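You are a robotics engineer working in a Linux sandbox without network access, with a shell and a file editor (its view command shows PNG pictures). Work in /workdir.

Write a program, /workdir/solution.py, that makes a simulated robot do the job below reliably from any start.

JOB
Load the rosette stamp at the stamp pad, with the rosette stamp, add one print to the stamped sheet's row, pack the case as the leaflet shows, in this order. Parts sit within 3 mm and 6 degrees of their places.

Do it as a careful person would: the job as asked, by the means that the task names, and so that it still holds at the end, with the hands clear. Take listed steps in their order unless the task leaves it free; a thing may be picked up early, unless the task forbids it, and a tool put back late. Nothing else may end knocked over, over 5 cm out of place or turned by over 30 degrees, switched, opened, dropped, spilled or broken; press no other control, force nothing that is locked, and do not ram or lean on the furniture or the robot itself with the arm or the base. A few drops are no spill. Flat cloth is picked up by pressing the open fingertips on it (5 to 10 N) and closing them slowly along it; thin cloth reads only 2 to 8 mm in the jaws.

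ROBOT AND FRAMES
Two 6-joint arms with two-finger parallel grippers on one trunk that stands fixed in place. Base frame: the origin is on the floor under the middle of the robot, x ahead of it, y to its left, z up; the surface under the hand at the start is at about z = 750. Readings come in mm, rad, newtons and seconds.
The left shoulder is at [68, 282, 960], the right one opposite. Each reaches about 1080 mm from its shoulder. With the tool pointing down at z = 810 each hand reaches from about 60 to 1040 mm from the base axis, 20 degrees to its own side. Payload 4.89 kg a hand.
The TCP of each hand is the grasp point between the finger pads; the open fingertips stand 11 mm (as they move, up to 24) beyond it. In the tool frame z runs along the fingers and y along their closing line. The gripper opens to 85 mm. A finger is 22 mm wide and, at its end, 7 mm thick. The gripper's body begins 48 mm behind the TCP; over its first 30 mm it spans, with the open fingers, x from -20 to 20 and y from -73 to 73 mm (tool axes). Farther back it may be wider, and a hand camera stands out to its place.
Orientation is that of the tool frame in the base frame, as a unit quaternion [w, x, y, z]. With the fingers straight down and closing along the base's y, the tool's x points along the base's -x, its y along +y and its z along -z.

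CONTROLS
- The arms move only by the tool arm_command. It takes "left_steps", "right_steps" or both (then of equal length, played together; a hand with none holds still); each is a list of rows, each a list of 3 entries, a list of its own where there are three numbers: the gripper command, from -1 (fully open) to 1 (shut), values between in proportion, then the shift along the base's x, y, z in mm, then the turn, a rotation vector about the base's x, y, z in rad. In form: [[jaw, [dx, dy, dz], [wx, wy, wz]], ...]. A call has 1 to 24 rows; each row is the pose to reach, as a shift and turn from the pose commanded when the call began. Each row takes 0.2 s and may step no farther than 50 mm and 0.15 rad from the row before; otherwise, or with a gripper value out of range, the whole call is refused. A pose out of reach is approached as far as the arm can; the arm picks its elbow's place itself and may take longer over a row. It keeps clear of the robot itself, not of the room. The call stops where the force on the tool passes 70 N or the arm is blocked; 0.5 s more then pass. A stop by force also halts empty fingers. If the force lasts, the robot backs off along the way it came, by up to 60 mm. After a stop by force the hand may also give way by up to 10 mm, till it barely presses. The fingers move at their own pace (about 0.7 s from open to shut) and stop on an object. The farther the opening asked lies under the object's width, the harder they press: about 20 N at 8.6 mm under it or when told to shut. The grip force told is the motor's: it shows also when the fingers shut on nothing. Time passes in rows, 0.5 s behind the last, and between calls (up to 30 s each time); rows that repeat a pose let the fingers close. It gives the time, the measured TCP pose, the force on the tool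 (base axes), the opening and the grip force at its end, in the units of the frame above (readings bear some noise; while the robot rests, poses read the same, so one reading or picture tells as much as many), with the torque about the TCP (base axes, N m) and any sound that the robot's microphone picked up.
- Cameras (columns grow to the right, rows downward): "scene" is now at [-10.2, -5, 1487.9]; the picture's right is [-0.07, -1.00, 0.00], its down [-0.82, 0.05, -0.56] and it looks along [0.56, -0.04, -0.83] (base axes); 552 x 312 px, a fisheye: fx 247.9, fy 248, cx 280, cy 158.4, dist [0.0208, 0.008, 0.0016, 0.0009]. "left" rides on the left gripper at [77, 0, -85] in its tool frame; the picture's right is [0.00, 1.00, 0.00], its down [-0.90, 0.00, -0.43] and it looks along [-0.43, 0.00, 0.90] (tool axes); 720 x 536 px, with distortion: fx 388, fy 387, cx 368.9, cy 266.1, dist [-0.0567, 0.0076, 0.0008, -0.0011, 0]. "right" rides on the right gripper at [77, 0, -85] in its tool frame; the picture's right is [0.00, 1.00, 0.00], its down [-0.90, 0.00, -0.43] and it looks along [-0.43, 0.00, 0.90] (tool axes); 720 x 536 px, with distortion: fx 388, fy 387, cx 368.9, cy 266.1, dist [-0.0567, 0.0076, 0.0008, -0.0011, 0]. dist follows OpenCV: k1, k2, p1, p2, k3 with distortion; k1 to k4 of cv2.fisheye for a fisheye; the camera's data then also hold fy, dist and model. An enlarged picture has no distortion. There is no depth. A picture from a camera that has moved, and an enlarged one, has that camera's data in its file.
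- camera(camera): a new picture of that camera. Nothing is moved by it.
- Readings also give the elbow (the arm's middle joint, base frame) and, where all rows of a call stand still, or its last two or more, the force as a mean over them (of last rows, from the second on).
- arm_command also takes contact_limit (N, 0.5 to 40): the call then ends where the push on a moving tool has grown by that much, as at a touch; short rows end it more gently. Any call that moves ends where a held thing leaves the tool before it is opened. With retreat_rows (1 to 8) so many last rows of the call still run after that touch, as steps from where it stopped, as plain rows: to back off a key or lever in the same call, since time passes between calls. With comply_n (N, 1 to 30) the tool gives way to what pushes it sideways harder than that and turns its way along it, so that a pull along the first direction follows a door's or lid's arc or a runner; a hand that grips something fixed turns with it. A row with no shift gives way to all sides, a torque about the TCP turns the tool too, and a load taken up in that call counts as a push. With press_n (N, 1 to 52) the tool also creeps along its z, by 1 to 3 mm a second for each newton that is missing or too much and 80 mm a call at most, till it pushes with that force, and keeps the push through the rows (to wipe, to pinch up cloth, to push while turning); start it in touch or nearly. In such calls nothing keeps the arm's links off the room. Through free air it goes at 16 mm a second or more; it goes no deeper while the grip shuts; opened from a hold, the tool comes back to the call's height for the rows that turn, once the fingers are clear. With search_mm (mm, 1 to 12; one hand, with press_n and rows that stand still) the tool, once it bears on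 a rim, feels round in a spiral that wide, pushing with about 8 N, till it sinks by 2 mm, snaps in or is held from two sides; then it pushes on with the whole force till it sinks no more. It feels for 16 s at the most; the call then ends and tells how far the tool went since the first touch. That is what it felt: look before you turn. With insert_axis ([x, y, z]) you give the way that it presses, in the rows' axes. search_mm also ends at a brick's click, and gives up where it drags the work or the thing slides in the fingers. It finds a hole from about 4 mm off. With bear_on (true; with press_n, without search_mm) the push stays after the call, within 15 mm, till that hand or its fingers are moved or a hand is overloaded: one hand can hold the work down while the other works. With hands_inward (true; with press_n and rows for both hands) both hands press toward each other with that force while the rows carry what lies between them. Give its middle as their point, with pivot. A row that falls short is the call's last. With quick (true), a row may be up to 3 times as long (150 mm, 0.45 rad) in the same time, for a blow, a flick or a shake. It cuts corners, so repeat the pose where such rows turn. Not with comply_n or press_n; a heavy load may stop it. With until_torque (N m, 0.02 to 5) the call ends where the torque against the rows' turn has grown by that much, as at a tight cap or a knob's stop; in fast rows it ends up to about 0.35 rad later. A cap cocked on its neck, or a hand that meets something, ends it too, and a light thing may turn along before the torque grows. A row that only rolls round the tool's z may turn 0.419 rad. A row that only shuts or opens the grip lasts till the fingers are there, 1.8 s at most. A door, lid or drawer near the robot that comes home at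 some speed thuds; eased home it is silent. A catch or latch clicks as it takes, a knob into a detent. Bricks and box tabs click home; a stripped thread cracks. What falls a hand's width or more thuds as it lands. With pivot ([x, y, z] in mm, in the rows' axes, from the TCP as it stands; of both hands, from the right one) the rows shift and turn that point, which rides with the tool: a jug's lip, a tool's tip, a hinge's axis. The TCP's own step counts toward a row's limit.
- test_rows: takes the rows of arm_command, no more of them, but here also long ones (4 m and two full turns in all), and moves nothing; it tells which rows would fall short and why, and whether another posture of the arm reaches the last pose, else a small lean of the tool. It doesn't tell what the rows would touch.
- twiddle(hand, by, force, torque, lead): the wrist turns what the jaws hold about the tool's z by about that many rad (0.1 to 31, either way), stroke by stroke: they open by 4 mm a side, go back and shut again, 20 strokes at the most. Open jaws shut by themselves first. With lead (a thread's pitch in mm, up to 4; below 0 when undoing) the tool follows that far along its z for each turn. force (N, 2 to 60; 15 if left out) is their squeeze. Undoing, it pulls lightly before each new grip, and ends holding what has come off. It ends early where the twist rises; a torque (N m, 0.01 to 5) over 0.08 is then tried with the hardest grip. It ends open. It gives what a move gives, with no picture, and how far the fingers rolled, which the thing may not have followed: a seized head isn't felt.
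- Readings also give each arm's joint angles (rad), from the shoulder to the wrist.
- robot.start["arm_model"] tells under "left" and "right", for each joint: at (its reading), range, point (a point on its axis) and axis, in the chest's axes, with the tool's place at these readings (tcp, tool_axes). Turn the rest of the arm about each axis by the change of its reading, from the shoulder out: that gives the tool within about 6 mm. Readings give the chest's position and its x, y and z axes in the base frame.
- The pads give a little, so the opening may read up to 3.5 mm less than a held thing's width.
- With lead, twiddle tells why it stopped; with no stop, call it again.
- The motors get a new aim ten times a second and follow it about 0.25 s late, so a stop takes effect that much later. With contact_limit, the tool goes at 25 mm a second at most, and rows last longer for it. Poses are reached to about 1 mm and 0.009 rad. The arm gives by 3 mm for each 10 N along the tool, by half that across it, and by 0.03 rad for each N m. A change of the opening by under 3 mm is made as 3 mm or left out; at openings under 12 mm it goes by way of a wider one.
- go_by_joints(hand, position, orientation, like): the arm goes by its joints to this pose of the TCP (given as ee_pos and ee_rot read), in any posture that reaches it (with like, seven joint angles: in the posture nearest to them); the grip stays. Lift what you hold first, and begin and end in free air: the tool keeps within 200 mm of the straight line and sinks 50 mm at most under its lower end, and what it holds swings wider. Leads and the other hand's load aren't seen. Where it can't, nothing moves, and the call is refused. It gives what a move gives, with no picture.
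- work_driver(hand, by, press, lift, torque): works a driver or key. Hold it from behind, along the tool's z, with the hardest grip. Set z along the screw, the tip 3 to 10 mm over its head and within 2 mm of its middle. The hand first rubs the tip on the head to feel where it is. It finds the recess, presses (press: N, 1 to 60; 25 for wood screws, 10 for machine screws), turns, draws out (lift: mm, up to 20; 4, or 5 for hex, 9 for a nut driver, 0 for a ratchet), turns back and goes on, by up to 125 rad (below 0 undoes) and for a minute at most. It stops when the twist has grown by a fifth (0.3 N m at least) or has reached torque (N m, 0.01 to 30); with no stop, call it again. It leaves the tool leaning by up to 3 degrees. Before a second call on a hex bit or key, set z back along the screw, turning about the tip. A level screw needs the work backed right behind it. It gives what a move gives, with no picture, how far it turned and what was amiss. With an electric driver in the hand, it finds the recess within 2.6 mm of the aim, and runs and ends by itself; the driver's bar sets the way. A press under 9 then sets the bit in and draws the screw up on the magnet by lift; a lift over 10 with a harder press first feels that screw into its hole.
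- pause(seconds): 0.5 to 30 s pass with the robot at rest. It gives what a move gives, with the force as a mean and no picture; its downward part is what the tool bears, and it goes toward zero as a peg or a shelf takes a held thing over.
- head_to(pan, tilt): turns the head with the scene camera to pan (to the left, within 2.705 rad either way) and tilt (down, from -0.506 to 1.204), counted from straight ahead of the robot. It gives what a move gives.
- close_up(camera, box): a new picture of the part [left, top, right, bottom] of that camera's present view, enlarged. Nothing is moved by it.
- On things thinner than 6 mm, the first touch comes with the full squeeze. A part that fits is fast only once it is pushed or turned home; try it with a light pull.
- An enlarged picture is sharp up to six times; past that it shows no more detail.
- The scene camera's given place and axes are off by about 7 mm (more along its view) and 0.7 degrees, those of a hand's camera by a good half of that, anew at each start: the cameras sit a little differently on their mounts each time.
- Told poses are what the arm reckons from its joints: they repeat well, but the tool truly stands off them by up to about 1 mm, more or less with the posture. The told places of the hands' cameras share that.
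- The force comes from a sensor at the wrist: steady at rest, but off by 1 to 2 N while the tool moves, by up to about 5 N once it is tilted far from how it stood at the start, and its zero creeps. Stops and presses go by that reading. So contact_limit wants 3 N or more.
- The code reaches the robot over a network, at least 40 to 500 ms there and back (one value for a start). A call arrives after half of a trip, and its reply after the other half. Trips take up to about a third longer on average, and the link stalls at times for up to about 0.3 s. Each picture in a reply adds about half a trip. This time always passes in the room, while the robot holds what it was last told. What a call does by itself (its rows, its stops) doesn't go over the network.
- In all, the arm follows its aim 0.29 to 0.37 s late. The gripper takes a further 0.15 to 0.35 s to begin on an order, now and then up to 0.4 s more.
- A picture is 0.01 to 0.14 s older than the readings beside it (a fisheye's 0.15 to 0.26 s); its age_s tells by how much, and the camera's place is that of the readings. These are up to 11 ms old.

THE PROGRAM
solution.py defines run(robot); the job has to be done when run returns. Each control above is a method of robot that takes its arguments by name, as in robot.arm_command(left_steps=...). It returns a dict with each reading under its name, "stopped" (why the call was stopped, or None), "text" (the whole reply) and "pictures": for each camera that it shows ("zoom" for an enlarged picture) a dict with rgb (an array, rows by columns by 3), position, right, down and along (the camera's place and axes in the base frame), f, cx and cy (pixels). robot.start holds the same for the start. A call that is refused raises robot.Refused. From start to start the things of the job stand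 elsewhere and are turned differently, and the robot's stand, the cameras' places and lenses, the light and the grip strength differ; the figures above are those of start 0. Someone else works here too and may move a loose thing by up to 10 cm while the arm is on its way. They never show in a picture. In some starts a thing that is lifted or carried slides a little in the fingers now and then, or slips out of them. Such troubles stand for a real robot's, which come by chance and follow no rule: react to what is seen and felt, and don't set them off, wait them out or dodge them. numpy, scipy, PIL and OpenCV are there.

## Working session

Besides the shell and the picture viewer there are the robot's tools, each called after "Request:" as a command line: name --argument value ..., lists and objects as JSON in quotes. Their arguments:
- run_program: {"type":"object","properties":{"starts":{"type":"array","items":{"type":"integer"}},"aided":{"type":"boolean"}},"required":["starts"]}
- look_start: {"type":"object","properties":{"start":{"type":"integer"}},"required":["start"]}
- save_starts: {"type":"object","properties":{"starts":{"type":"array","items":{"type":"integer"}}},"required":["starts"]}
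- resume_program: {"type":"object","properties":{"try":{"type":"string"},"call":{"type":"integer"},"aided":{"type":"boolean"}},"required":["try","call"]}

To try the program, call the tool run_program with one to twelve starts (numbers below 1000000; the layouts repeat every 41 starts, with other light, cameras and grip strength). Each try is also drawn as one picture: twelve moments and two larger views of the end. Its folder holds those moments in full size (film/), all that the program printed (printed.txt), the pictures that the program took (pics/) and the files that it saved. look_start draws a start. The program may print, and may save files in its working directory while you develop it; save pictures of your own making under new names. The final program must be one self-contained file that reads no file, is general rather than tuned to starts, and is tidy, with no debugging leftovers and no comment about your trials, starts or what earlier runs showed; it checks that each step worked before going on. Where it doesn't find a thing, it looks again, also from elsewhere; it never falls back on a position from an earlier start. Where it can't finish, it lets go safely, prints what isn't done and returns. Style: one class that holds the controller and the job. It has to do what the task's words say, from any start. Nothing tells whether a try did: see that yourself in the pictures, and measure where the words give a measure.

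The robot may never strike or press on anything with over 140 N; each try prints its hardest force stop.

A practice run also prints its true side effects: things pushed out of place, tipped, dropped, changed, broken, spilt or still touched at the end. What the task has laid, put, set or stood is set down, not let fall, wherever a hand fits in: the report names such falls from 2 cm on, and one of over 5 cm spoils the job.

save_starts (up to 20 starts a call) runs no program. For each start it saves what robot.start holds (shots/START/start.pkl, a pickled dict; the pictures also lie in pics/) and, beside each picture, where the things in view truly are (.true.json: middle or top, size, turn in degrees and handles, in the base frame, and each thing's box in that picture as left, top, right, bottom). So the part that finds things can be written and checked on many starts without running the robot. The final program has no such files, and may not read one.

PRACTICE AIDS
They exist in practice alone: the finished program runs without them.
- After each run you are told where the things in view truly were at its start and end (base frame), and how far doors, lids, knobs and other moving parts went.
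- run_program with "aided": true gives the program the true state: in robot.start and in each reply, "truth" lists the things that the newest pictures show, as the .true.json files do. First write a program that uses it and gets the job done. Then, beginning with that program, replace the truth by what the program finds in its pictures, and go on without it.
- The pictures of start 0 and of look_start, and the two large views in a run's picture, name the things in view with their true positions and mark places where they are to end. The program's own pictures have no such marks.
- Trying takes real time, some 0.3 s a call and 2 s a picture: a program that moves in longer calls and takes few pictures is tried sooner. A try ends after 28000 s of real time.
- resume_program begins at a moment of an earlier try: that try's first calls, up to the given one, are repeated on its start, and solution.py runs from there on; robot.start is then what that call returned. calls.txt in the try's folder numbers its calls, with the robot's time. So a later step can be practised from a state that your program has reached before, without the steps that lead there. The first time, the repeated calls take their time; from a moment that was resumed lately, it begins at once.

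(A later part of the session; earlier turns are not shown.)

Request:
run_program --starts '[141,142,145,148,149,150,151,152,153,154,155,156]' --aided true

```text
start 141: the program ran to its end; ended at 649 s after 323 calls; force stops 0; side effects: none; picture: runs/032_start141/film.png
truly, at the start (base frame, mm): rosette stamp middle [911.0, 178.0, 763.0], turned -109.0 degrees; stamp pad middle [795.0, 246.0, 757.0], turned -88.0 degrees; stamped sheet middle [772.0, 9.0, 750.0], its own corners [[624.0, 115.0, 750.0], [623.0, -95.0, 750.0], [920.0, -96.0, 750.0], [921.0, 114.0, 750.0]], 100% lying open; stamp case middle [593.0, -261.0, 756.0], turned -91.0 degrees; stamp pad lid middle [794.0, 246.0, 758.0], turned -88.0 degrees; star stamp middle [723.0, 224.0, 763.0], turned -58.0 degrees; heart stamp middle [871.0, -186.0, 767.0], turned -68.0 degrees; sun stamp middle [863.0, -232.0, 767.0], turned -104.0 degrees; moon stamp middle [861.0, -273.0, 767.0], turned -75.0 degrees; flower stamp middle [829.0, -183.0, 767.0], turned -68.0 degrees; arrow stamp middle [815.0, -268.0, 767.0], turned -85.0 degrees; clear hood middle [710.0, -255.0, 778.0], turned -87.0 degrees; leaf stamp middle [818.0, -230.0, 767.0], turned -71.0 degrees; drop stamp middle [813.0, -312.0, 767.0], turned -119.0 degrees; picture stamp tray middle [842.0, -250.0, 756.0], turned -97.0 degrees; invoice middle [705.0, -475.0, 750.0], its own corners [[596.0, -407.0, 750.0], [604.0, -555.0, 750.0], [814.0, -544.0, 750.0], [806.0, -396.0, 750.0]], 100% lying open
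truly, at the end (base frame, mm): rosette stamp middle [613.0, -267.0, 769.0], turned 88.0 degrees; stamp pad middle [593.0, -193.0, 763.0], turned -91.0 degrees; stamped sheet middle [772.0, 9.0, 750.0], its own corners [[624.0, 115.0, 750.0], [623.0, -95.0, 750.0], [920.0, -96.0, 750.0], [921.0, 114.0, 750.0]], 100% lying open; stamp case middle [593.0, -261.0, 756.0], turned -91.0 degrees; stamp pad lid middle [592.0, -192.0, 764.0], turned -91.0 degrees; star stamp middle [613.0, -300.0, 769.0], turned -91.0 degrees; heart stamp middle [612.0, -333.0, 769.0], turned -90.0 degrees; sun stamp middle [612.0, -366.0, 769.0], turned 180.0 degrees; moon stamp middle [573.0, -267.0, 769.0], turned -91.0 degrees; flower stamp middle [573.0, -300.0, 769.0], turned -163.0 degrees; arrow stamp middle [572.0, -333.0, 769.0], turned -91.0 degrees; clear hood middle [594.0, -260.0, 784.0], turned -91.0 degrees; rocker blotter middle [630.0, -665.0, 778.0], turned -84.0 degrees
truly, parts that move: red ink pad lid turns from 0 (shut) to 125 (open) degrees: -0 at the start, -0 to -0 on the way, -0 at the end
Trying again: the pad is not where it was seen.
The print is made and the case is packed.
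real 757 cpu 74 pictures 113 125

start 142: the program ran to its end; ended at 673 s after 330 calls; force stops 0; side effects: none; picture: runs/032_start142/film.png
truly, at the start (base frame, mm): rosette stamp middle [790.0, 52.0, 763.0], turned 12.0 degrees; stamp pad middle [827.0, 166.0, 757.0], turned -89.0 degrees; stamped sheet middle [672.0, -91.0, 750.0], its own corners [[524.0, 15.0, 750.0], [523.0, -195.0, 750.0], [820.0, -196.0, 750.0], [821.0, 14.0, 750.0]], 100% lying open; stamp case middle [448.0, -338.0, 756.0], turned -105.0 degrees; stamp pad lid middle [826.0, 166.0, 758.0], turned -89.0 degrees; star stamp middle [564.0, 89.0, 763.0], turned 36.0 degrees; heart stamp middle [771.0, -240.0, 767.0], turned -68.0 degrees; sun stamp middle [763.0, -286.0, 767.0], turned -104.0 degrees; moon stamp middle [762.0, -328.0, 767.0], turned -74.0 degrees; flower stamp middle [729.0, -238.0, 767.0], turned -67.0 degrees; arrow stamp middle [716.0, -323.0, 767.0], turned -84.0 degrees; clear hood middle [613.0, -355.0, 778.0], turned -92.0 degrees; drop stamp middle [714.0, -367.0, 767.0], turned -118.0 degrees; leaf stamp middle [719.0, -285.0, 767.0], turned -71.0 degrees; tick stamp middle [758.0, -373.0, 767.0], turned -98.0 degrees; invoice middle [605.0, -575.0, 750.0], its own corners [[496.0, -507.0, 750.0], [504.0, -654.0, 750.0], [714.0, -644.0, 750.0], [706.0, -496.0, 750.0]], 100% lying open
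truly, at the end (base frame, mm): rosette stamp middle [466.0, -349.0, 769.0], turned -105.0 degrees; stamp pad middle [466.0, -273.0, 763.0], turned -104.0 degrees; stamped sheet middle [672.0, -91.0, 750.0], its own corners [[524.0, 15.0, 750.0], [523.0, -195.0, 750.0], [820.0, -196.0, 750.0], [821.0, 14.0, 750.0]], 100% lying open; stamp case middle [448.0, -338.0, 756.0], turned -105.0 degrees; stamp pad lid middle [465.0, -272.0, 764.0], turned -105.0 degrees; star stamp middle [458.0, -380.0, 769.0], turned -33.0 degrees; heart stamp middle [449.0, -412.0, 769.0], turned -105.0 degrees; sun stamp middle [440.0, -444.0, 769.0], turned -165.0 degrees; moon stamp middle [428.0, -338.0, 769.0], turned -105.0 degrees; flower stamp middle [419.0, -370.0, 769.0], turned -177.0 degrees; arrow stamp middle [410.0, -402.0, 769.0], turned -105.0 degrees; clear hood middle [449.0, -337.0, 784.0], turned -105.0 degrees; rocker blotter middle [530.0, -765.0, 778.0], turned -84.0 degrees; phrase stamp middle [630.0, -735.0, 794.0], turned -95.0 degrees; invoice middle [605.0, -575.0, 750.0], its own corners [[496.0, -507.0, 750.0], [504.0, -654.0, 750.0], [714.0, -644.0, 750.0], [706.0, -496.0, 750.0]], 100% lying open; phrase stamp wheel middle [630.0, -739.0, 762.0], turned to 0.0 degrees (shut 0.0, open 270.0)
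truly, parts that move: phrase stamp wheel turns from 0 (shut) to 270 (open) degrees: 0 at the start, 0 to 0 on the way, 0 at the end; red ink pad lid turns from 0 (shut) to 125 (open) degrees: -0 at the start, -0 to -0 on the way, -0 at the end; pre-inked stamp top slides from 0 (shut) to 8 (open) mm: -0 at the start, -0 to -0 on the way, -0 at the end; blue ink pad lid turns from 0 (shut) to 125 (open) degrees: -0 at the start, -0 to -0 on the way, -0 at the end
Trying again: the pad slipped out of the fingers.
Trying again: the pad slipped out of the fingers.
The print is made and the case is packed.
real 782 cpu 81 pictures 114 128

start 145: the program ran to its end; ended at 748 s after 316 calls; force stops 0; side effects: none; picture: runs/032_start145/film.png
truly, at the start (base frame, mm): rosette stamp middle [960.0, 215.0, 763.0], turned -49.0 degrees; stamp pad middle [823.0, 352.0, 757.0], turned -63.0 degrees; stamped sheet middle [822.0, 59.0, 750.0], its own corners [[674.0, 165.0, 750.0], [673.0, -45.0, 750.0], [970.0, -46.0, 750.0], [971.0, 164.0, 750.0]], 100% lying open; stamp case middle [638.0, -201.0, 756.0], turned -98.0 degrees; stamp pad lid middle [822.0, 351.0, 758.0], turned -63.0 degrees; star stamp middle [753.0, 238.0, 763.0], turned -166.0 degrees; sun stamp middle [921.0, -127.0, 767.0], turned -97.0 degrees; moon stamp middle [925.0, -169.0, 767.0], turned -67.0 degrees; flower stamp middle [881.0, -83.0, 767.0], turned -60.0 degrees; arrow stamp middle [879.0, -170.0, 767.0], turned -77.0 degrees; clear hood middle [785.0, -212.0, 778.0], turned -93.0 degrees; invoice middle [755.0, -425.0, 750.0], its own corners [[646.0, -357.0, 750.0], [654.0, -505.0, 750.0], [864.0, -494.0, 750.0], [856.0, -346.0, 750.0]], 100% lying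 open; drop stamp middle [882.0, -213.0, 767.0], turned -111.0 degrees; leaf stamp middle [877.0, -131.0, 767.0], turned -64.0 degrees; tick stamp middle [926.0, -214.0, 767.0], turned -91.0 degrees; phrase stamp middle [780.0, -585.0, 794.0], turned -95.0 degrees
truly, at the end (base frame, mm): rosette stamp middle [657.0, -210.0, 769.0], turned -98.0 degrees; stamp pad middle [648.0, -134.0, 763.0], turned -97.0 degrees; stamped sheet middle [822.0, 59.0, 750.0], its own corners [[674.0, 165.0, 750.0], [673.0, -45.0, 750.0], [970.0, -46.0, 750.0], [971.0, 164.0, 750.0]], 100% lying open; stamp case middle [638.0, -201.0, 756.0], turned -98.0 degrees; stamp pad lid middle [646.0, -134.0, 764.0], turned -97.0 degrees; star stamp middle [653.0, -242.0, 769.0], turned 120.0 degrees; heart stamp middle [648.0, -274.0, 769.0], turned -98.0 degrees; sun stamp middle [644.0, -307.0, 769.0], turned -98.0 degrees; moon stamp middle [618.0, -203.0, 769.0], turned -97.0 degrees; flower stamp middle [614.0, -236.0, 769.0], turned -25.0 degrees; arrow stamp middle [608.0, -269.0, 769.0], turned -98.0 degrees; clear hood middle [638.0, -200.0, 784.0], turned -98.0 degrees
truly, parts that move: red ink pad lid turns from 0 (shut) to 125 (open) degrees: -0 at the start, -0 to -0 on the way, -0 at the end
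Trying again: the fingers did not close on the rosette.
The print is made and the case is packed.
real 794 cpu 75 pictures 110 152

start 148: the program ran to its end; ended at 649 s after 331 calls; force stops 0; side effects: none; picture: runs/032_start148/film.png
truly, at the start (base frame, mm): rosette stamp middle [888.0, 147.0, 763.0], turned 106.0 degrees; stamp pad middle [773.0, 253.0, 757.0], turned -37.0 degrees; stamped sheet middle [772.0, 9.0, 750.0], its own corners [[624.0, 115.0, 750.0], [623.0, -95.0, 750.0], [920.0, -96.0, 750.0], [921.0, 114.0, 750.0]], 100% lying open; stamp case middle [577.0, -237.0, 756.0], turned -86.0 degrees; stamp pad lid middle [772.0, 252.0, 758.0], turned -37.0 degrees; star stamp middle [722.0, 152.0, 763.0], turned -51.0 degrees; heart stamp middle [874.0, -156.0, 767.0], turned -59.0 degrees; sun stamp middle [873.0, -202.0, 767.0], turned -95.0 degrees; moon stamp middle [878.0, -244.0, 767.0], turned -66.0 degrees; flower stamp middle [832.0, -159.0, 767.0], turned -59.0 degrees; arrow stamp middle [832.0, -246.0, 767.0], turned -76.0 degrees; clear hood middle [710.0, -229.0, 778.0], turned -90.0 degrees; invoice middle [705.0, -475.0, 750.0], its own corners [[596.0, -407.0, 750.0], [604.0, -555.0, 750.0], [814.0, -544.0, 750.0], [806.0, -396.0, 750.0]], 100% lying open; drop stamp middle [836.0, -289.0, 767.0], turned -110.0 degrees; leaf stamp middle [829.0, -207.0, 767.0], turned -62.0 degrees; tick stamp middle [880.0, -289.0, 767.0], turned -89.0 degrees
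truly, at the end (base frame, mm): rosette stamp middle [597.0, -241.0, 769.0], turned 94.0 degrees; stamp pad middle [573.0, -169.0, 763.0], turned -86.0 degrees; stamped sheet middle [772.0, 9.0, 750.0], its own corners [[624.0, 115.0, 750.0], [623.0, -95.0, 750.0], [920.0, -96.0, 750.0], [921.0, 114.0, 750.0]], 100% lying open; stamp case middle [577.0, -237.0, 756.0], turned -86.0 degrees; stamp pad lid middle [571.0, -169.0, 764.0], turned -86.0 degrees; star stamp middle [600.0, -273.0, 769.0], turned -86.0 degrees; heart stamp middle [603.0, -306.0, 769.0], turned -86.0 degrees; sun stamp middle [605.0, -340.0, 769.0], turned -146.0 degrees; moon stamp middle [558.0, -244.0, 769.0], turned -85.0 degrees; flower stamp middle [560.0, -277.0, 769.0], turned -158.0 degrees; arrow stamp middle [562.0, -309.0, 769.0], turned -87.0 degrees; clear hood middle [578.0, -237.0, 784.0], turned -86.0 degrees; rocker blotter middle [630.0, -665.0, 778.0], turned -84.0 degrees
truly, parts that move: red ink pad lid turns from 0 (shut) to 125 (open) degrees: -0 at the start, -0 to -0 on the way, -0 at the end; phrase stamp wheel turns from 0 (shut) to 270 (open) degrees: 0 at the start, 0 to 0 on the way, 0 at the end; blue ink pad lid turns from 0 (shut) to 125 (open) degrees: -0 at the start, -0 to -0 on the way, -0 at the end
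Trying again: the fingers did not close on the rosette.
Trying again: the pad slipped out of the fingers.
The print is made and the case is packed.
real 773 cpu 90 pictures 115 121

start 149: the program ran to its end; ended at 662 s after 338 calls; force stops 0; side effects: none; picture: runs/032_start149/film.png
truly, at the start (base frame, mm): rosette stamp middle [869.0, 205.0, 763.0], turned -112.0 degrees; stamp pad middle [812.0, 333.0, 757.0], turned -67.0 degrees; stamped sheet middle [822.0, 9.0, 750.0], its own corners [[674.0, 115.0, 750.0], [673.0, -95.0, 750.0], [970.0, -96.0, 750.0], [971.0, 114.0, 750.0]], 100% lying open; stamp case middle [658.0, -249.0, 756.0], turned -94.0 degrees; stamp pad lid middle [811.0, 332.0, 758.0], turned -67.0 degrees; star stamp middle [737.0, 225.0, 763.0], turned -52.0 degrees; heart stamp middle [922.0, -194.0, 767.0], turned -63.0 degrees; sun stamp middle [918.0, -241.0, 767.0], turned -99.0 degrees; moon stamp middle [920.0, -282.0, 767.0], turned -70.0 degrees; flower stamp middle [880.0, -195.0, 767.0], turned -63.0 degrees; arrow stamp middle [874.0, -281.0, 767.0], turned -80.0 degrees; clear hood middle [774.0, -246.0, 778.0], turned -89.0 degrees; invoice middle [755.0, -475.0, 750.0], its own corners [[646.0, -407.0, 750.0], [654.0, -555.0, 750.0], [864.0, -544.0, 750.0], [856.0, -396.0, 750.0]], 100% lying open; drop stamp middle [875.0, -325.0, 767.0], turned -114.0 degrees; leaf stamp middle [873.0, -243.0, 767.0], turned -66.0 degrees; picture stamp tray middle [898.0, -261.0, 756.0], turned -92.0 degrees
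truly, at the end (base frame, mm): rosette stamp middle [677.0, -257.0, 769.0], turned -94.0 degrees; stamp pad middle [662.0, -182.0, 763.0], turned -94.0 degrees; stamped sheet middle [822.0, 10.0, 750.0], its own corners [[674.0, 115.0, 750.0], [674.0, -95.0, 750.0], [971.0, -96.0, 750.0], [971.0, 114.0, 750.0]], 100% lying open; stamp case middle [658.0, -249.0, 756.0], turned -94.0 degrees; stamp pad lid middle [661.0, -182.0, 764.0], turned -94.0 degrees; star stamp middle [675.0, -289.0, 769.0], turned -94.0 degrees; heart stamp middle [674.0, -321.0, 769.0], turned -93.0 degrees; sun stamp middle [671.0, -355.0, 769.0], turned -154.0 degrees; moon stamp middle [638.0, -253.0, 769.0], turned -93.0 degrees; flower stamp middle [636.0, -286.0, 769.0], turned -166.0 degrees; arrow stamp middle [633.0, -319.0, 769.0], turned -93.0 degrees; clear hood middle [659.0, -250.0, 784.0], turned -94.0 degrees; rocker blotter middle [680.0, -665.0, 778.0], turned -84.0 degrees
truly, parts that move: red ink pad lid turns from 0 (shut) to 125 (open) degrees: -0 at the start, -0 to -0 on the way, -0 at the end
The print is made and the case is packed.
real 783 cpu 78 pictures 114 121

start 150: the program ran to its end; ended at 739 s after 338 calls; force stops 0; side effects: none; picture: runs/032_start150/film.png
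truly, at the start (base frame, mm): rosette stamp middle [907.0, 99.0, 763.0], turned -127.0 degrees; stamp pad middle [782.0, 247.0, 757.0], turned -64.0 degrees; stamped sheet middle [772.0, -40.0, 750.0], its own corners [[624.0, 65.0, 750.0], [623.0, -145.0, 750.0], [920.0, -146.0, 750.0], [921.0, 64.0, 750.0]], 100% lying open; stamp case middle [598.0, -292.0, 756.0], turned -90.0 degrees; stamp pad lid middle [781.0, 247.0, 758.0], turned -64.0 degrees; star stamp middle [738.0, 109.0, 763.0], turned 123.0 degrees; heart stamp middle [863.0, -238.0, 767.0], turned -61.0 degrees; sun stamp middle [860.0, -285.0, 767.0], turned -97.0 degrees; moon stamp middle [864.0, -326.0, 767.0], turned -67.0 degrees; flower stamp middle [820.0, -241.0, 767.0], turned -60.0 degrees; arrow stamp middle [818.0, -327.0, 767.0], turned -77.0 degrees; clear hood middle [720.0, -291.0, 778.0], turned -88.0 degrees; invoice middle [705.0, -525.0, 750.0], its own corners [[596.0, -457.0, 750.0], [604.0, -604.0, 750.0], [814.0, -593.0, 750.0], [806.0, -446.0, 750.0]], 100% lying open; drop stamp middle [821.0, -371.0, 767.0], turned -111.0 degrees; leaf stamp middle [816.0, -289.0, 767.0], turned -64.0 degrees; tick stamp middle [865.0, -372.0, 767.0], turned -91.0 degrees
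truly, at the end (base frame, mm): rosette stamp middle [619.0, -298.0, 769.0], turned 91.0 degrees; stamp pad middle [598.0, -224.0, 763.0], turned -90.0 degrees; stamped sheet middle [772.0, -39.0, 750.0], its own corners [[624.0, 66.0, 750.0], [623.0, -144.0, 750.0], [920.0, -145.0, 750.0], [921.0, 65.0, 750.0]], 100% lying open; stamp case middle [598.0, -292.0, 756.0], turned -90.0 degrees; stamp pad lid middle [597.0, -225.0, 764.0], turned -90.0 degrees; star stamp middle [618.0, -331.0, 769.0], turned 54.0 degrees; heart stamp middle [618.0, -364.0, 769.0], turned -90.0 degrees; sun stamp middle [619.0, -397.0, 769.0], turned -120.0 degrees; moon stamp middle [579.0, -297.0, 769.0], turned -89.0 degrees; flower stamp middle [579.0, -330.0, 769.0], turned -17.0 degrees; arrow stamp middle [578.0, -364.0, 769.0], turned -91.0 degrees; clear hood middle [598.0, -292.0, 784.0], turned -90.0 degrees; rocker blotter middle [630.0, -715.0, 778.0], turned -84.0 degrees
truly, parts that move: red ink pad lid turns from 0 (shut) to 125 (open) degrees: -0 at the start, -0 to -0 on the way, -0 at the end
Trying again: the star slipped out of the fingers.
The print is made and the case is packed.
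real 814 cpu 92 pictures 116 134

start 151: the program ran to its end; ended at 660 s after 329 calls; force stops 0; side effects: none; picture: runs/032_start151/film.png
truly, at the start (base frame, mm): rosette stamp middle [887.0, 267.0, 763.0], turned -121.0 degrees; stamp pad middle [806.0, 396.0, 757.0], turned -98.0 degrees; stamped sheet middle [772.0, 109.0, 750.0], its own corners [[624.0, 215.0, 750.0], [623.0, 5.0, 750.0], [920.0, 4.0, 750.0], [921.0, 214.0, 750.0]], 100% lying open; stamp case middle [553.0, -148.0, 756.0], turned -97.0 degrees; stamp pad lid middle [805.0, 396.0, 758.0], turned -98.0 degrees; star stamp middle [627.0, 253.0, 763.0], turned -22.0 degrees; heart stamp middle [868.0, -74.0, 767.0], turned -66.0 degrees; sun stamp middle [862.0, -120.0, 767.0], turned -101.0 degrees; moon stamp middle [862.0, -161.0, 767.0], turned -72.0 degrees; flower stamp middle [825.0, -72.0, 767.0], turned -65.0 degrees; arrow stamp middle [816.0, -159.0, 767.0], turned -82.0 degrees; clear hood middle [698.0, -150.0, 778.0], turned -101.0 degrees; invoice middle [705.0, -375.0, 750.0], its own corners [[596.0, -307.0, 750.0], [604.0, -455.0, 750.0], [814.0, -444.0, 750.0], [806.0, -296.0, 750.0]], 100% lying open; drop stamp middle [816.0, -202.0, 767.0], turned -116.0 degrees; leaf stamp middle [817.0, -120.0, 767.0], turned -68.0 degrees; picture stamp tray middle [841.0, -139.0, 756.0], turned -94.0 degrees
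truly, at the end (base frame, mm): rosette stamp middle [573.0, -157.0, 769.0], turned 83.0 degrees; stamp pad middle [561.0, -81.0, 763.0], turned -97.0 degrees; stamped sheet middle [772.0, 110.0, 750.0], its own corners [[624.0, 215.0, 750.0], [623.0, 5.0, 750.0], [920.0, 4.0, 750.0], [921.0, 214.0, 750.0]], 100% lying open; stamp case middle [553.0, -148.0, 756.0], turned -97.0 degrees; stamp pad lid middle [560.0, -80.0, 764.0], turned -97.0 degrees; star stamp middle [568.0, -189.0, 769.0], turned -97.0 degrees; heart stamp middle [565.0, -221.0, 769.0], turned -97.0 degrees; sun stamp middle [561.0, -255.0, 769.0], turned -67.0 degrees; flower stamp middle [529.0, -184.0, 769.0], turned -25.0 degrees; arrow stamp middle [525.0, -217.0, 769.0], turned -97.0 degrees; clear hood middle [554.0, -147.0, 784.0], turned -97.0 degrees; rocker blotter middle [630.0, -565.0, 778.0], turned -84.0 degrees; seal press lever middle [670.0, -813.0, 832.0], turned to -0.0 degrees (shut 0.0, open 31.0)
truly, parts that move: red ink pad lid turns from 0 (shut) to 125 (open) degrees: -0 at the start, -0 to -0 on the way, -0 at the end; seal press lever turns from 0 (shut) to 31 (open) degrees: -0 at the start, -0 to -0 on the way, -0 at the end; phrase stamp wheel turns from 0 (shut) to 270 (open) degrees: 0 at the start, 0 to 0 on the way, 0 at the end; blue ink pad lid turns from 0 (shut) to 125 (open) degrees: -0 at the start, -0 to -0 on the way, -0 at the end
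Trying again: the fingers did not close on the lid.
The print is made and the case is packed.
real 774 cpu 74 pictures 115 126

start 152: the program ran to its end; ended at 647 s after 307 calls; force stops 0; side effects: none; picture: runs/032_start152/film.png
truly, at the start (base frame, mm): rosette stamp middle [826.0, 106.0, 763.0], turned -144.0 degrees; stamp pad middle [815.0, 217.0, 757.0], turned -66.0 degrees; stamped sheet middle [822.0, -90.0, 750.0], its own corners [[674.0, 15.0, 750.0], [673.0, -195.0, 750.0], [970.0, -196.0, 750.0], [971.0, 14.0, 750.0]], 100% lying open; stamp case middle [648.0, -346.0, 756.0], turned -91.0 degrees; stamp pad lid middle [814.0, 217.0, 758.0], turned -66.0 degrees; star stamp middle [914.0, 51.0, 763.0], turned -133.0 degrees; heart stamp middle [927.0, -258.0, 767.0], turned -61.0 degrees; sun stamp middle [924.0, -304.0, 767.0], turned -97.0 degrees; moon stamp middle [927.0, -346.0, 767.0], turned -68.0 degrees; flower stamp middle [884.0, -260.0, 767.0], turned -61.0 degrees; arrow stamp middle [881.0, -346.0, 767.0], turned -78.0 degrees; clear hood middle [792.0, -344.0, 778.0], turned -90.0 degrees; leaf stamp middle [879.0, -308.0, 767.0], turned -64.0 degrees; drop stamp middle [884.0, -390.0, 767.0], turned -112.0 degrees; picture stamp tray middle [905.0, -325.0, 756.0], turned -90.0 degrees; invoice middle [755.0, -575.0, 750.0], its own corners [[646.0, -507.0, 750.0], [654.0, -654.0, 750.0], [864.0, -643.0, 750.0], [856.0, -496.0, 750.0]], 100% lying open
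truly, at the end (base frame, mm): rosette stamp middle [669.0, -351.0, 769.0], turned 89.0 degrees; stamp pad middle [649.0, -278.0, 763.0], turned -90.0 degrees; stamped sheet middle [822.0, -90.0, 750.0], its own corners [[674.0, 15.0, 750.0], [673.0, -195.0, 750.0], [970.0, -196.0, 750.0], [971.0, 14.0, 750.0]], 100% lying open; stamp case middle [648.0, -346.0, 756.0], turned -91.0 degrees; stamp pad lid middle [648.0, -278.0, 764.0], turned -91.0 degrees; star stamp middle [669.0, -385.0, 769.0], turned -164.0 degrees; heart stamp middle [668.0, -417.0, 769.0], turned -91.0 degrees; sun stamp middle [667.0, -451.0, 769.0], turned -151.0 degrees; moon stamp middle [628.0, -351.0, 769.0], turned -91.0 degrees; flower stamp middle [627.0, -384.0, 769.0], turned -163.0 degrees; arrow stamp middle [627.0, -417.0, 769.0], turned -91.0 degrees; clear hood middle [649.0, -346.0, 784.0], turned -91.0 degrees
truly, parts that move: red ink pad lid turns from 0 (shut) to 125 (open) degrees: -0 at the start, -0 to -0 on the way, -0 at the end; phrase stamp wheel turns from 0 (shut) to 270 (open) degrees: 0 at the start, 0 to 0 on the way, 0 at the end
The print is made and the case is packed.
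real 725 cpu 71 pictures 106 122

start 153: the program ran to its end; ended at 614 s after 307 calls; force stops 0; side effects: none; picture: runs/032_start153/film.png
truly, at the start (base frame, mm): rosette stamp middle [874.0, 88.0, 763.0], turned -118.0 degrees; stamp pad middle [812.0, 180.0, 757.0], turned -85.0 degrees; stamped sheet middle [772.0, -91.0, 750.0], its own corners [[624.0, 15.0, 750.0], [623.0, -195.0, 750.0], [920.0, -196.0, 750.0], [921.0, 14.0, 750.0]], 100% lying open; stamp case middle [558.0, -347.0, 756.0], turned -64.0 degrees; stamp pad lid middle [811.0, 180.0, 758.0], turned -85.0 degrees; star stamp middle [791.0, 91.0, 763.0], turned -80.0 degrees; heart stamp middle [880.0, -235.0, 767.0], turned -61.0 degrees; sun stamp middle [878.0, -282.0, 767.0], turned -97.0 degrees; moon stamp middle [881.0, -323.0, 767.0], turned -67.0 degrees; flower stamp middle [838.0, -237.0, 767.0], turned -61.0 degrees; arrow stamp middle [835.0, -324.0, 767.0], turned -78.0 degrees; clear hood middle [730.0, -338.0, 778.0], turned -95.0 degrees; leaf stamp middle [833.0, -285.0, 767.0], turned -64.0 degrees; drop stamp middle [838.0, -367.0, 767.0], turned -112.0 degrees; picture stamp tray middle [859.0, -302.0, 756.0], turned -90.0 degrees; invoice middle [705.0, -575.0, 750.0], its own corners [[596.0, -507.0, 750.0], [604.0, -655.0, 750.0], [814.0, -644.0, 750.0], [806.0, -496.0, 750.0]], 100% lying open
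truly, at the end (base frame, mm): rosette stamp middle [578.0, -344.0, 769.0], turned 116.0 degrees; stamp pad middle [528.0, -286.0, 763.0], turned -65.0 degrees; stamped sheet middle [772.0, -91.0, 750.0], its own corners [[624.0, 15.0, 750.0], [623.0, -195.0, 750.0], [920.0, -196.0, 750.0], [921.0, 14.0, 750.0]], 100% lying open; stamp case middle [558.0, -347.0, 756.0], turned -64.0 degrees; stamp pad lid middle [527.0, -287.0, 764.0], turned -65.0 degrees; star stamp middle [592.0, -373.0, 769.0], turned -136.0 degrees; heart stamp middle [606.0, -403.0, 769.0], turned -65.0 degrees; sun stamp middle [621.0, -433.0, 769.0], turned -124.0 degrees; moon stamp middle [542.0, -361.0, 769.0], turned -66.0 degrees; flower stamp middle [556.0, -391.0, 769.0], turned -137.0 degrees; arrow stamp middle [571.0, -420.0, 769.0], turned -64.0 degrees; clear hood middle [558.0, -347.0, 784.0], turned -65.0 degrees; rocker blotter middle [630.0, -765.0, 778.0], turned -84.0 degrees
truly, parts that move: phrase stamp wheel turns from 0 (shut) to 270 (open) degrees: 0 at the start, 0 to 0 on the way, 0 at the end; red ink pad lid turns from 0 (shut) to 125 (open) degrees: -0 at the start, -0 to -0 on the way, -0 at the end; pre-inked stamp top slides from 0 (shut) to 8 (open) mm: -0 at the start, -0 to -0 on the way, -0 at the end; blue ink pad lid turns from 0 (shut) to 125 (open) degrees: -0 at the start, -0 to -0 on the way, -0 at the end
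The print is made and the case is packed.
real 687 cpu 70 pictures 106 114

start 154: the program ran to its end; ended at 751 s after 360 calls; force stops 0; side effects: none; picture: runs/032_start154/film.png
truly, at the start (base frame, mm): rosette stamp middle [676.0, 139.0, 763.0], turned -101.0 degrees; stamp pad middle [762.0, 176.0, 757.0], turned -82.0 degrees; stamped sheet middle [672.0, -91.0, 750.0], its own corners [[524.0, 15.0, 750.0], [523.0, -195.0, 750.0], [820.0, -196.0, 750.0], [821.0, 14.0, 750.0]], 100% lying open; stamp case middle [445.0, -333.0, 756.0], turned 49.0 degrees; stamp pad lid middle [761.0, 176.0, 758.0], turned -82.0 degrees; star stamp middle [618.0, 114.0, 763.0], turned -71.0 degrees; heart stamp middle [768.0, -294.0, 767.0], turned -57.0 degrees; sun stamp middle [768.0, -341.0, 767.0], turned -93.0 degrees; moon stamp middle [775.0, -382.0, 767.0], turned -63.0 degrees; flower stamp middle [725.0, -299.0, 767.0], turned -57.0 degrees; arrow stamp middle [729.0, -386.0, 767.0], turned -73.0 degrees; clear hood middle [627.0, -348.0, 778.0], turned -90.0 degrees; drop stamp middle [735.0, -429.0, 767.0], turned -108.0 degrees; tick stamp middle [778.0, -428.0, 767.0], turned -87.0 degrees; leaf stamp middle [724.0, -348.0, 767.0], turned -60.0 degrees; picture stamp tray middle [751.0, -363.0, 756.0], turned -86.0 degrees
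truly, at the end (base frame, mm): rosette stamp middle [433.0, -316.0, 769.0], turned -131.0 degrees; stamp pad middle [399.0, -385.0, 763.0], turned 50.0 degrees; stamped sheet middle [672.0, -91.0, 750.0], its own corners [[524.0, 15.0, 750.0], [523.0, -195.0, 750.0], [820.0, -196.0, 750.0], [821.0, 14.0, 750.0]], 100% lying open; stamp case middle [445.0, -333.0, 756.0], turned 49.0 degrees; stamp pad lid middle [401.0, -385.0, 764.0], turned 49.0 degrees; star stamp middle [455.0, -291.0, 769.0], turned -166.0 degrees; heart stamp middle [477.0, -266.0, 769.0], turned 50.0 degrees; sun stamp middle [498.0, -240.0, 769.0], turned -40.0 degrees; moon stamp middle [463.0, -342.0, 769.0], turned 51.0 degrees; flower stamp middle [486.0, -317.0, 769.0], turned -23.0 degrees; arrow stamp middle [507.0, -292.0, 769.0], turned 49.0 degrees; clear hood middle [445.0, -333.0, 784.0], turned -131.0 degrees; rocker blotter middle [530.0, -765.0, 778.0], turned -84.0 degrees; phrase stamp middle [630.0, -735.0, 794.0], turned -95.0 degrees; invoice middle [605.0, -575.0, 750.0], its own corners [[496.0, -507.0, 750.0], [504.0, -654.0, 750.0], [714.0, -644.0, 750.0], [706.0, -496.0, 750.0]], 100% lying open; phrase stamp wheel middle [630.0, -739.0, 762.0], turned to 0.0 degrees (shut 0.0, open 270.0)
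truly, parts that move: red ink pad lid turns from 0 (shut) to 125 (open) degrees: -0 at the start, -0 to -0 on the way, -0 at the end; phrase stamp wheel turns from 0 (shut) to 270 (open) degrees: 0 at the start, 0 to 0 on the way, 0 at the end; pre-inked stamp top slides from 0 (shut) to 8 (open) mm: -0 at the start, -0 to -0 on the way, -0 at the end; blue ink pad lid turns from 0 (shut) to 125 (open) degrees: -0 at the start, -0 to -0 on the way, -0 at the end
Trying again: the pad is not where it was seen.
Trying again: the lid slipped out of the fingers.
The print is made and the case is packed.
real 818 cpu 79 pictures 124 132

start 155: the program ran to its end; ended at 682 s after 352 calls; force stops 0; side effects: none; picture: runs/032_start155/film.png
truly, at the start (base frame, mm): rosette stamp middle [878.0, 166.0, 763.0], turned -114.0 degrees; stamp pad middle [853.0, 256.0, 757.0], turned -86.0 degrees; stamped sheet middle [772.0, 10.0, 750.0], its own corners [[624.0, 115.0, 750.0], [623.0, -95.0, 750.0], [920.0, -96.0, 750.0], [921.0, 114.0, 750.0]], 100% lying open; stamp case middle [585.0, -237.0, 756.0], turned -82.0 degrees; stamp pad lid middle [852.0, 256.0, 758.0], turned -86.0 degrees; star stamp middle [757.0, 176.0, 763.0], turned 81.0 degrees; heart stamp middle [877.0, -158.0, 767.0], turned -61.0 degrees; sun stamp middle [874.0, -204.0, 767.0], turned -97.0 degrees; moon stamp middle [877.0, -246.0, 767.0], turned -68.0 degrees; flower stamp middle [834.0, -160.0, 767.0], turned -61.0 degrees; arrow stamp middle [831.0, -246.0, 767.0], turned -78.0 degrees; clear hood middle [725.0, -237.0, 778.0], turned 96.0 degrees; invoice middle [705.0, -475.0, 750.0], its own corners [[596.0, -407.0, 750.0], [604.0, -554.0, 750.0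], [814.0, -543.0, 750.0], [806.0, -396.0, 750.0]], 100% lying open; drop stamp middle [834.0, -290.0, 767.0], turned -112.0 degrees; leaf stamp middle [829.0, -208.0, 767.0], turned -64.0 degrees; picture stamp tray middle [855.0, -225.0, 756.0], turned -90.0 degrees
truly, at the end (base frame, mm): rosette stamp middle [605.0, -240.0, 769.0], turned 98.0 degrees; stamp pad middle [575.0, -170.0, 763.0], turned -82.0 degrees; stamped sheet middle [772.0, 10.0, 750.0], its own corners [[624.0, 115.0, 750.0], [623.0, -95.0, 750.0], [920.0, -96.0, 750.0], [921.0, 114.0, 750.0]], 100% lying open; stamp case middle [585.0, -237.0, 756.0], turned -82.0 degrees; stamp pad lid middle [574.0, -170.0, 764.0], turned -83.0 degrees; star stamp middle [610.0, -272.0, 769.0], turned 61.0 degrees; heart stamp middle [615.0, -305.0, 769.0], turned -82.0 degrees; sun stamp middle [619.0, -338.0, 769.0], turned -143.0 degrees; moon stamp middle [565.0, -245.0, 769.0], turned -82.0 degrees; flower stamp middle [571.0, -278.0, 769.0], turned -154.0 degrees; arrow stamp middle [574.0, -311.0, 769.0], turned -82.0 degrees; clear hood middle [585.0, -237.0, 784.0], turned 98.0 degrees; rocker blotter middle [630.0, -665.0, 778.0], turned -84.0 degrees
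truly, parts that move: red ink pad lid turns from 0 (shut) to 125 (open) degrees: -0 at the start, -0 to -0 on the way, -0 at the end
Trying again: the pad slipped out of the fingers.
Trying again: the fingers did not close on the rosette.
Trying again: the arrow does not sit right.
The print is made and the case is packed.
real 793 cpu 90 pictures 122 130

start 156: the program ran to its end; ended at 1013 s after 506 calls; force stops 0; side effects: none; picture: runs/032_start156/film.png
truly, at the start (base frame, mm): rosette stamp middle [902.0, 196.0, 763.0], turned -138.0 degrees; stamp pad middle [851.0, 365.0, 757.0], turned -96.0 degrees; stamped sheet middle [822.0, 59.0, 750.0], its own corners [[674.0, 165.0, 750.0], [673.0, -45.0, 750.0], [970.0, -46.0, 750.0], [971.0, 164.0, 750.0]], 100% lying open; stamp case middle [636.0, -200.0, 756.0], turned -103.0 degrees; stamp pad lid middle [849.0, 365.0, 758.0], turned -96.0 degrees; star stamp middle [778.0, 226.0, 763.0], turned -122.0 degrees; heart stamp middle [927.0, -108.0, 767.0], turned -61.0 degrees; sun stamp middle [924.0, -155.0, 767.0], turned -97.0 degrees; moon stamp middle [927.0, -196.0, 767.0], turned -68.0 degrees; flower stamp middle [884.0, -110.0, 767.0], turned -61.0 degrees; arrow stamp middle [881.0, -197.0, 767.0], turned -78.0 degrees; clear hood middle [784.0, -193.0, 778.0], turned -95.0 degrees
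truly, at the end (base frame, mm): rosette stamp middle [655.0, -210.0, 769.0], turned 77.0 degrees; stamp pad middle [649.0, -134.0, 763.0], turned -103.0 degrees; stamped sheet middle [822.0, 59.0, 750.0], its own corners [[674.0, 165.0, 750.0], [673.0, -45.0, 750.0], [970.0, -46.0, 750.0], [971.0, 164.0, 750.0]], 100% lying open; stamp case middle [637.0, -200.0, 756.0], turned -103.0 degrees; stamp pad lid middle [649.0, -133.0, 764.0], turned -103.0 degrees; star stamp middle [648.0, -242.0, 769.0], turned -177.0 degrees; heart stamp middle [641.0, -274.0, 769.0], turned -102.0 degrees; sun stamp middle [634.0, -306.0, 769.0], turned -133.0 degrees; moon stamp middle [617.0, -201.0, 769.0], turned -103.0 degrees; flower stamp middle [609.0, -233.0, 769.0], turned -31.0 degrees; arrow stamp middle [602.0, -265.0, 769.0], turned -103.0 degrees; clear hood middle [637.0, -200.0, 784.0], turned -103.0 degrees
truly, parts that move: red ink pad lid turns from 0 (shut) to 125 (open) degrees: -0 at the start, -0 to -0 on the way, -0 at the end; phrase stamp wheel turns from 0 (shut) to 270 (open) degrees: 0 at the start, 0 to 0 on the way, 0 at the end; pre-inked stamp top slides from 0 (shut) to 8 (open) mm: -0 at the start, -0 to -0 on the way, -0 at the end; blue ink pad lid turns from 0 (shut) to 125 (open) degrees: -0 at the start, -0 to -0 on the way, -0 at the end
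Trying again: the pad does not sit right.
Trying again: the lid slipped out of the fingers.
Trying again: the hood slipped out of the fingers.
Trying again: the lid does not go into its place.
The print is made and the case is packed.
real 1092 cpu 109 pictures 166 165
```

```bash
cd /workdir; for s in 145 148 155; do echo == $s; grep -B6 -A3 "did not close" runs/032_start$s/trace.txt | cut -c1-170 | head -14; done; echo; grep -n -i "SOUND\|STOP" runs/032_start*/trace.txt | cut -c1-200 | head -20
```

```text
== 145
#159 t384 exam lid True [646.9 -135.0 758.5 | -97.3 t0.0] 0.99 true [646.0, -134.0] 758.0 -97.0 t0
#159 t384  still case True [638.7 -201.5 750.0 | -97.6 t0.0] 1.00 true [638.0, -201.0] 750.0 -98.0 t0
#159 t384 PLACED lid True [0.95 0.61 0.84] 0.31 0.01
#161 t390 exam rosette True [553.2 431.4 751.1 | -29.2 t0.0] 1.00 true [552.0, 431.0] 750.0 -29.0 t0
#161 t390 grip rosette ('left', [45.0, 0.0, 0.0], [-0.0, -0.0, 35.0])
#163 t393  still rosette True [553.0 431.0 750.9 | -29.2 t0.0] 1.00 true [552.0, 431.0] 750.0 -29.0 t0
#167 SETBACK the fingers did not close on the rosette
>> Trying again: the fingers did not close on the rosette.
#169 t405 exam rosette False guess [553.0 431.0 750.9 | -29.2 t0.0] 1.00 true [477.0, 404.0] 750.0 -23.0 t0
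#173 t412 exam rosette True [478.2 403.9 750.5 | -23.0 t0.0] 1.00 true [477.0, 404.0] 750.0 -23.0 t0
#173 t412 grip rosette ('left', [45.0, 0.0, 0.0], [-0.0, -0.0, 35.0])
== 148
#62 t123  still pad True [771.5 252.9 750.5 | -37.2 t0.0] 0.96 true [772.0, 253.0] 750.0 -37.0 t0
#67 t135  hold pad [ 0.12 -0.85 -0.14] [-0.32 -1.04 -0.18] 0.79 60.4 true [537.0, 40.0] 791.0 -18.0 t0
#69 t142  feel True [ 0.37 -0.43  1.53] [ 0.  -0.3  1. ]
#73 t148 exam rosette True [887.4 147.5 750.7 | -73.0 t0.0] 1.00 true [888.0, 147.0] 750.0 106.0 t0
#73 t148 grip rosette ('left', [75.0, -14.0, 0.0], [-2.0, -6.0, 37.0])
#75 t152  still rosette True [887.2 148.0 750.5 | -73.0 t0.0] 1.00 true [888.0, 147.0] 750.0 106.0 t0
#79 SETBACK the fingers did not close on the rosette
>> Trying again: the fingers did not close on the rosette.
#81 t162 exam rosette False guess [887.2 148.0 750.5 | -73.0 t0.0] 1.00 true [922.0, 198.0] 750.0 114.0 t0
#85 t173 exam rosette True [921.4 198.2 750.7 | -66.0 t0.0] 1.00 true [922.0, 198.0] 750.0 114.0 t0
#85 t173 grip rosette ('left', [60.0, -14.0, 0.0], [-3.0, -5.0, 37.0])
== 155
#173 t348 exam lid True [574.2 -170.3 758.3 | -83.0 t0.0] 1.00 true [574.0, -170.0] 758.0 -83.0 t0
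#173 t348  still case True [584.8 -236.7 750.0 | -82.6 t0.0] 1.00 true [585.0, -237.0] 750.0 -82.0 t0
#173 t348 PLACED lid True [ 0.78 -0.61  0.71] -0.37 0.01
#175 t352 exam rosette True [504.6 375.8 750.4 | -14.8 t0.0] 0.97 true [504.0, 376.0] 750.0 166.0 t0
#175 t352 grip rosette ('left', [30.0, -0.0, 0.0], [-0.0, -0.0, 35.0])
#177 t355  still rosette True [503.5 374.7 750.4 | -13.8 t0.0] 0.97 true [503.0, 374.0] 750.0 166.0 t0
#181 SETBACK the fingers did not close on the rosette
>> Trying again: the fingers did not close on the rosette.
#183 t364 exam rosette False guess [503.5 374.7 750.4 | -13.8 t0.0] 0.97 true [457.0, 319.0] 750.0 -178.0 t0
#187 t370 exam rosette True [457.9 319.0 750.0 | 1.0 t0.0] 1.00 true [457.0, 319.0] 750.0 -178.0 t0
#187 t370 grip rosette ('left', [15.0, 0.0, 0.0], [-0.0, -0.0, 35.0])

runs/032_start142/trace.txt:19:   #66 STOP stopped in row 19 (left hand): the held thing left the tool; the commanded pose is now the measured one
runs/032_start142/trace.txt:27:   #79 STOP stopped in row 6 (left hand): the held thing left the tool; the commanded pose is now the measured one
runs/032_start148/trace.txt:51:   #142 STOP stopped in row 9 (left hand): the held thing left the tool; the commanded pose is now the measured one
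runs/032_start150/trace.txt:83:   #202 STOP stopped in row 7 (left hand): the held thing left the tool; the commanded pose is now the measured one
runs/032_start155/trace.txt:45:   #128 STOP stopped in row 8 (left hand): the held thing left the tool; the commanded pose is now the measured one
runs/032_start156/trace.txt:69:   #170 STOP stopped in row 7 (left hand): the held thing left the tool; the commanded pose is now the measured one
runs/032_start156/trace.txt:176:   #344 STOP stopped in row 8 (right hand): the held thing left the tool; the commanded pose is now the measured one
```

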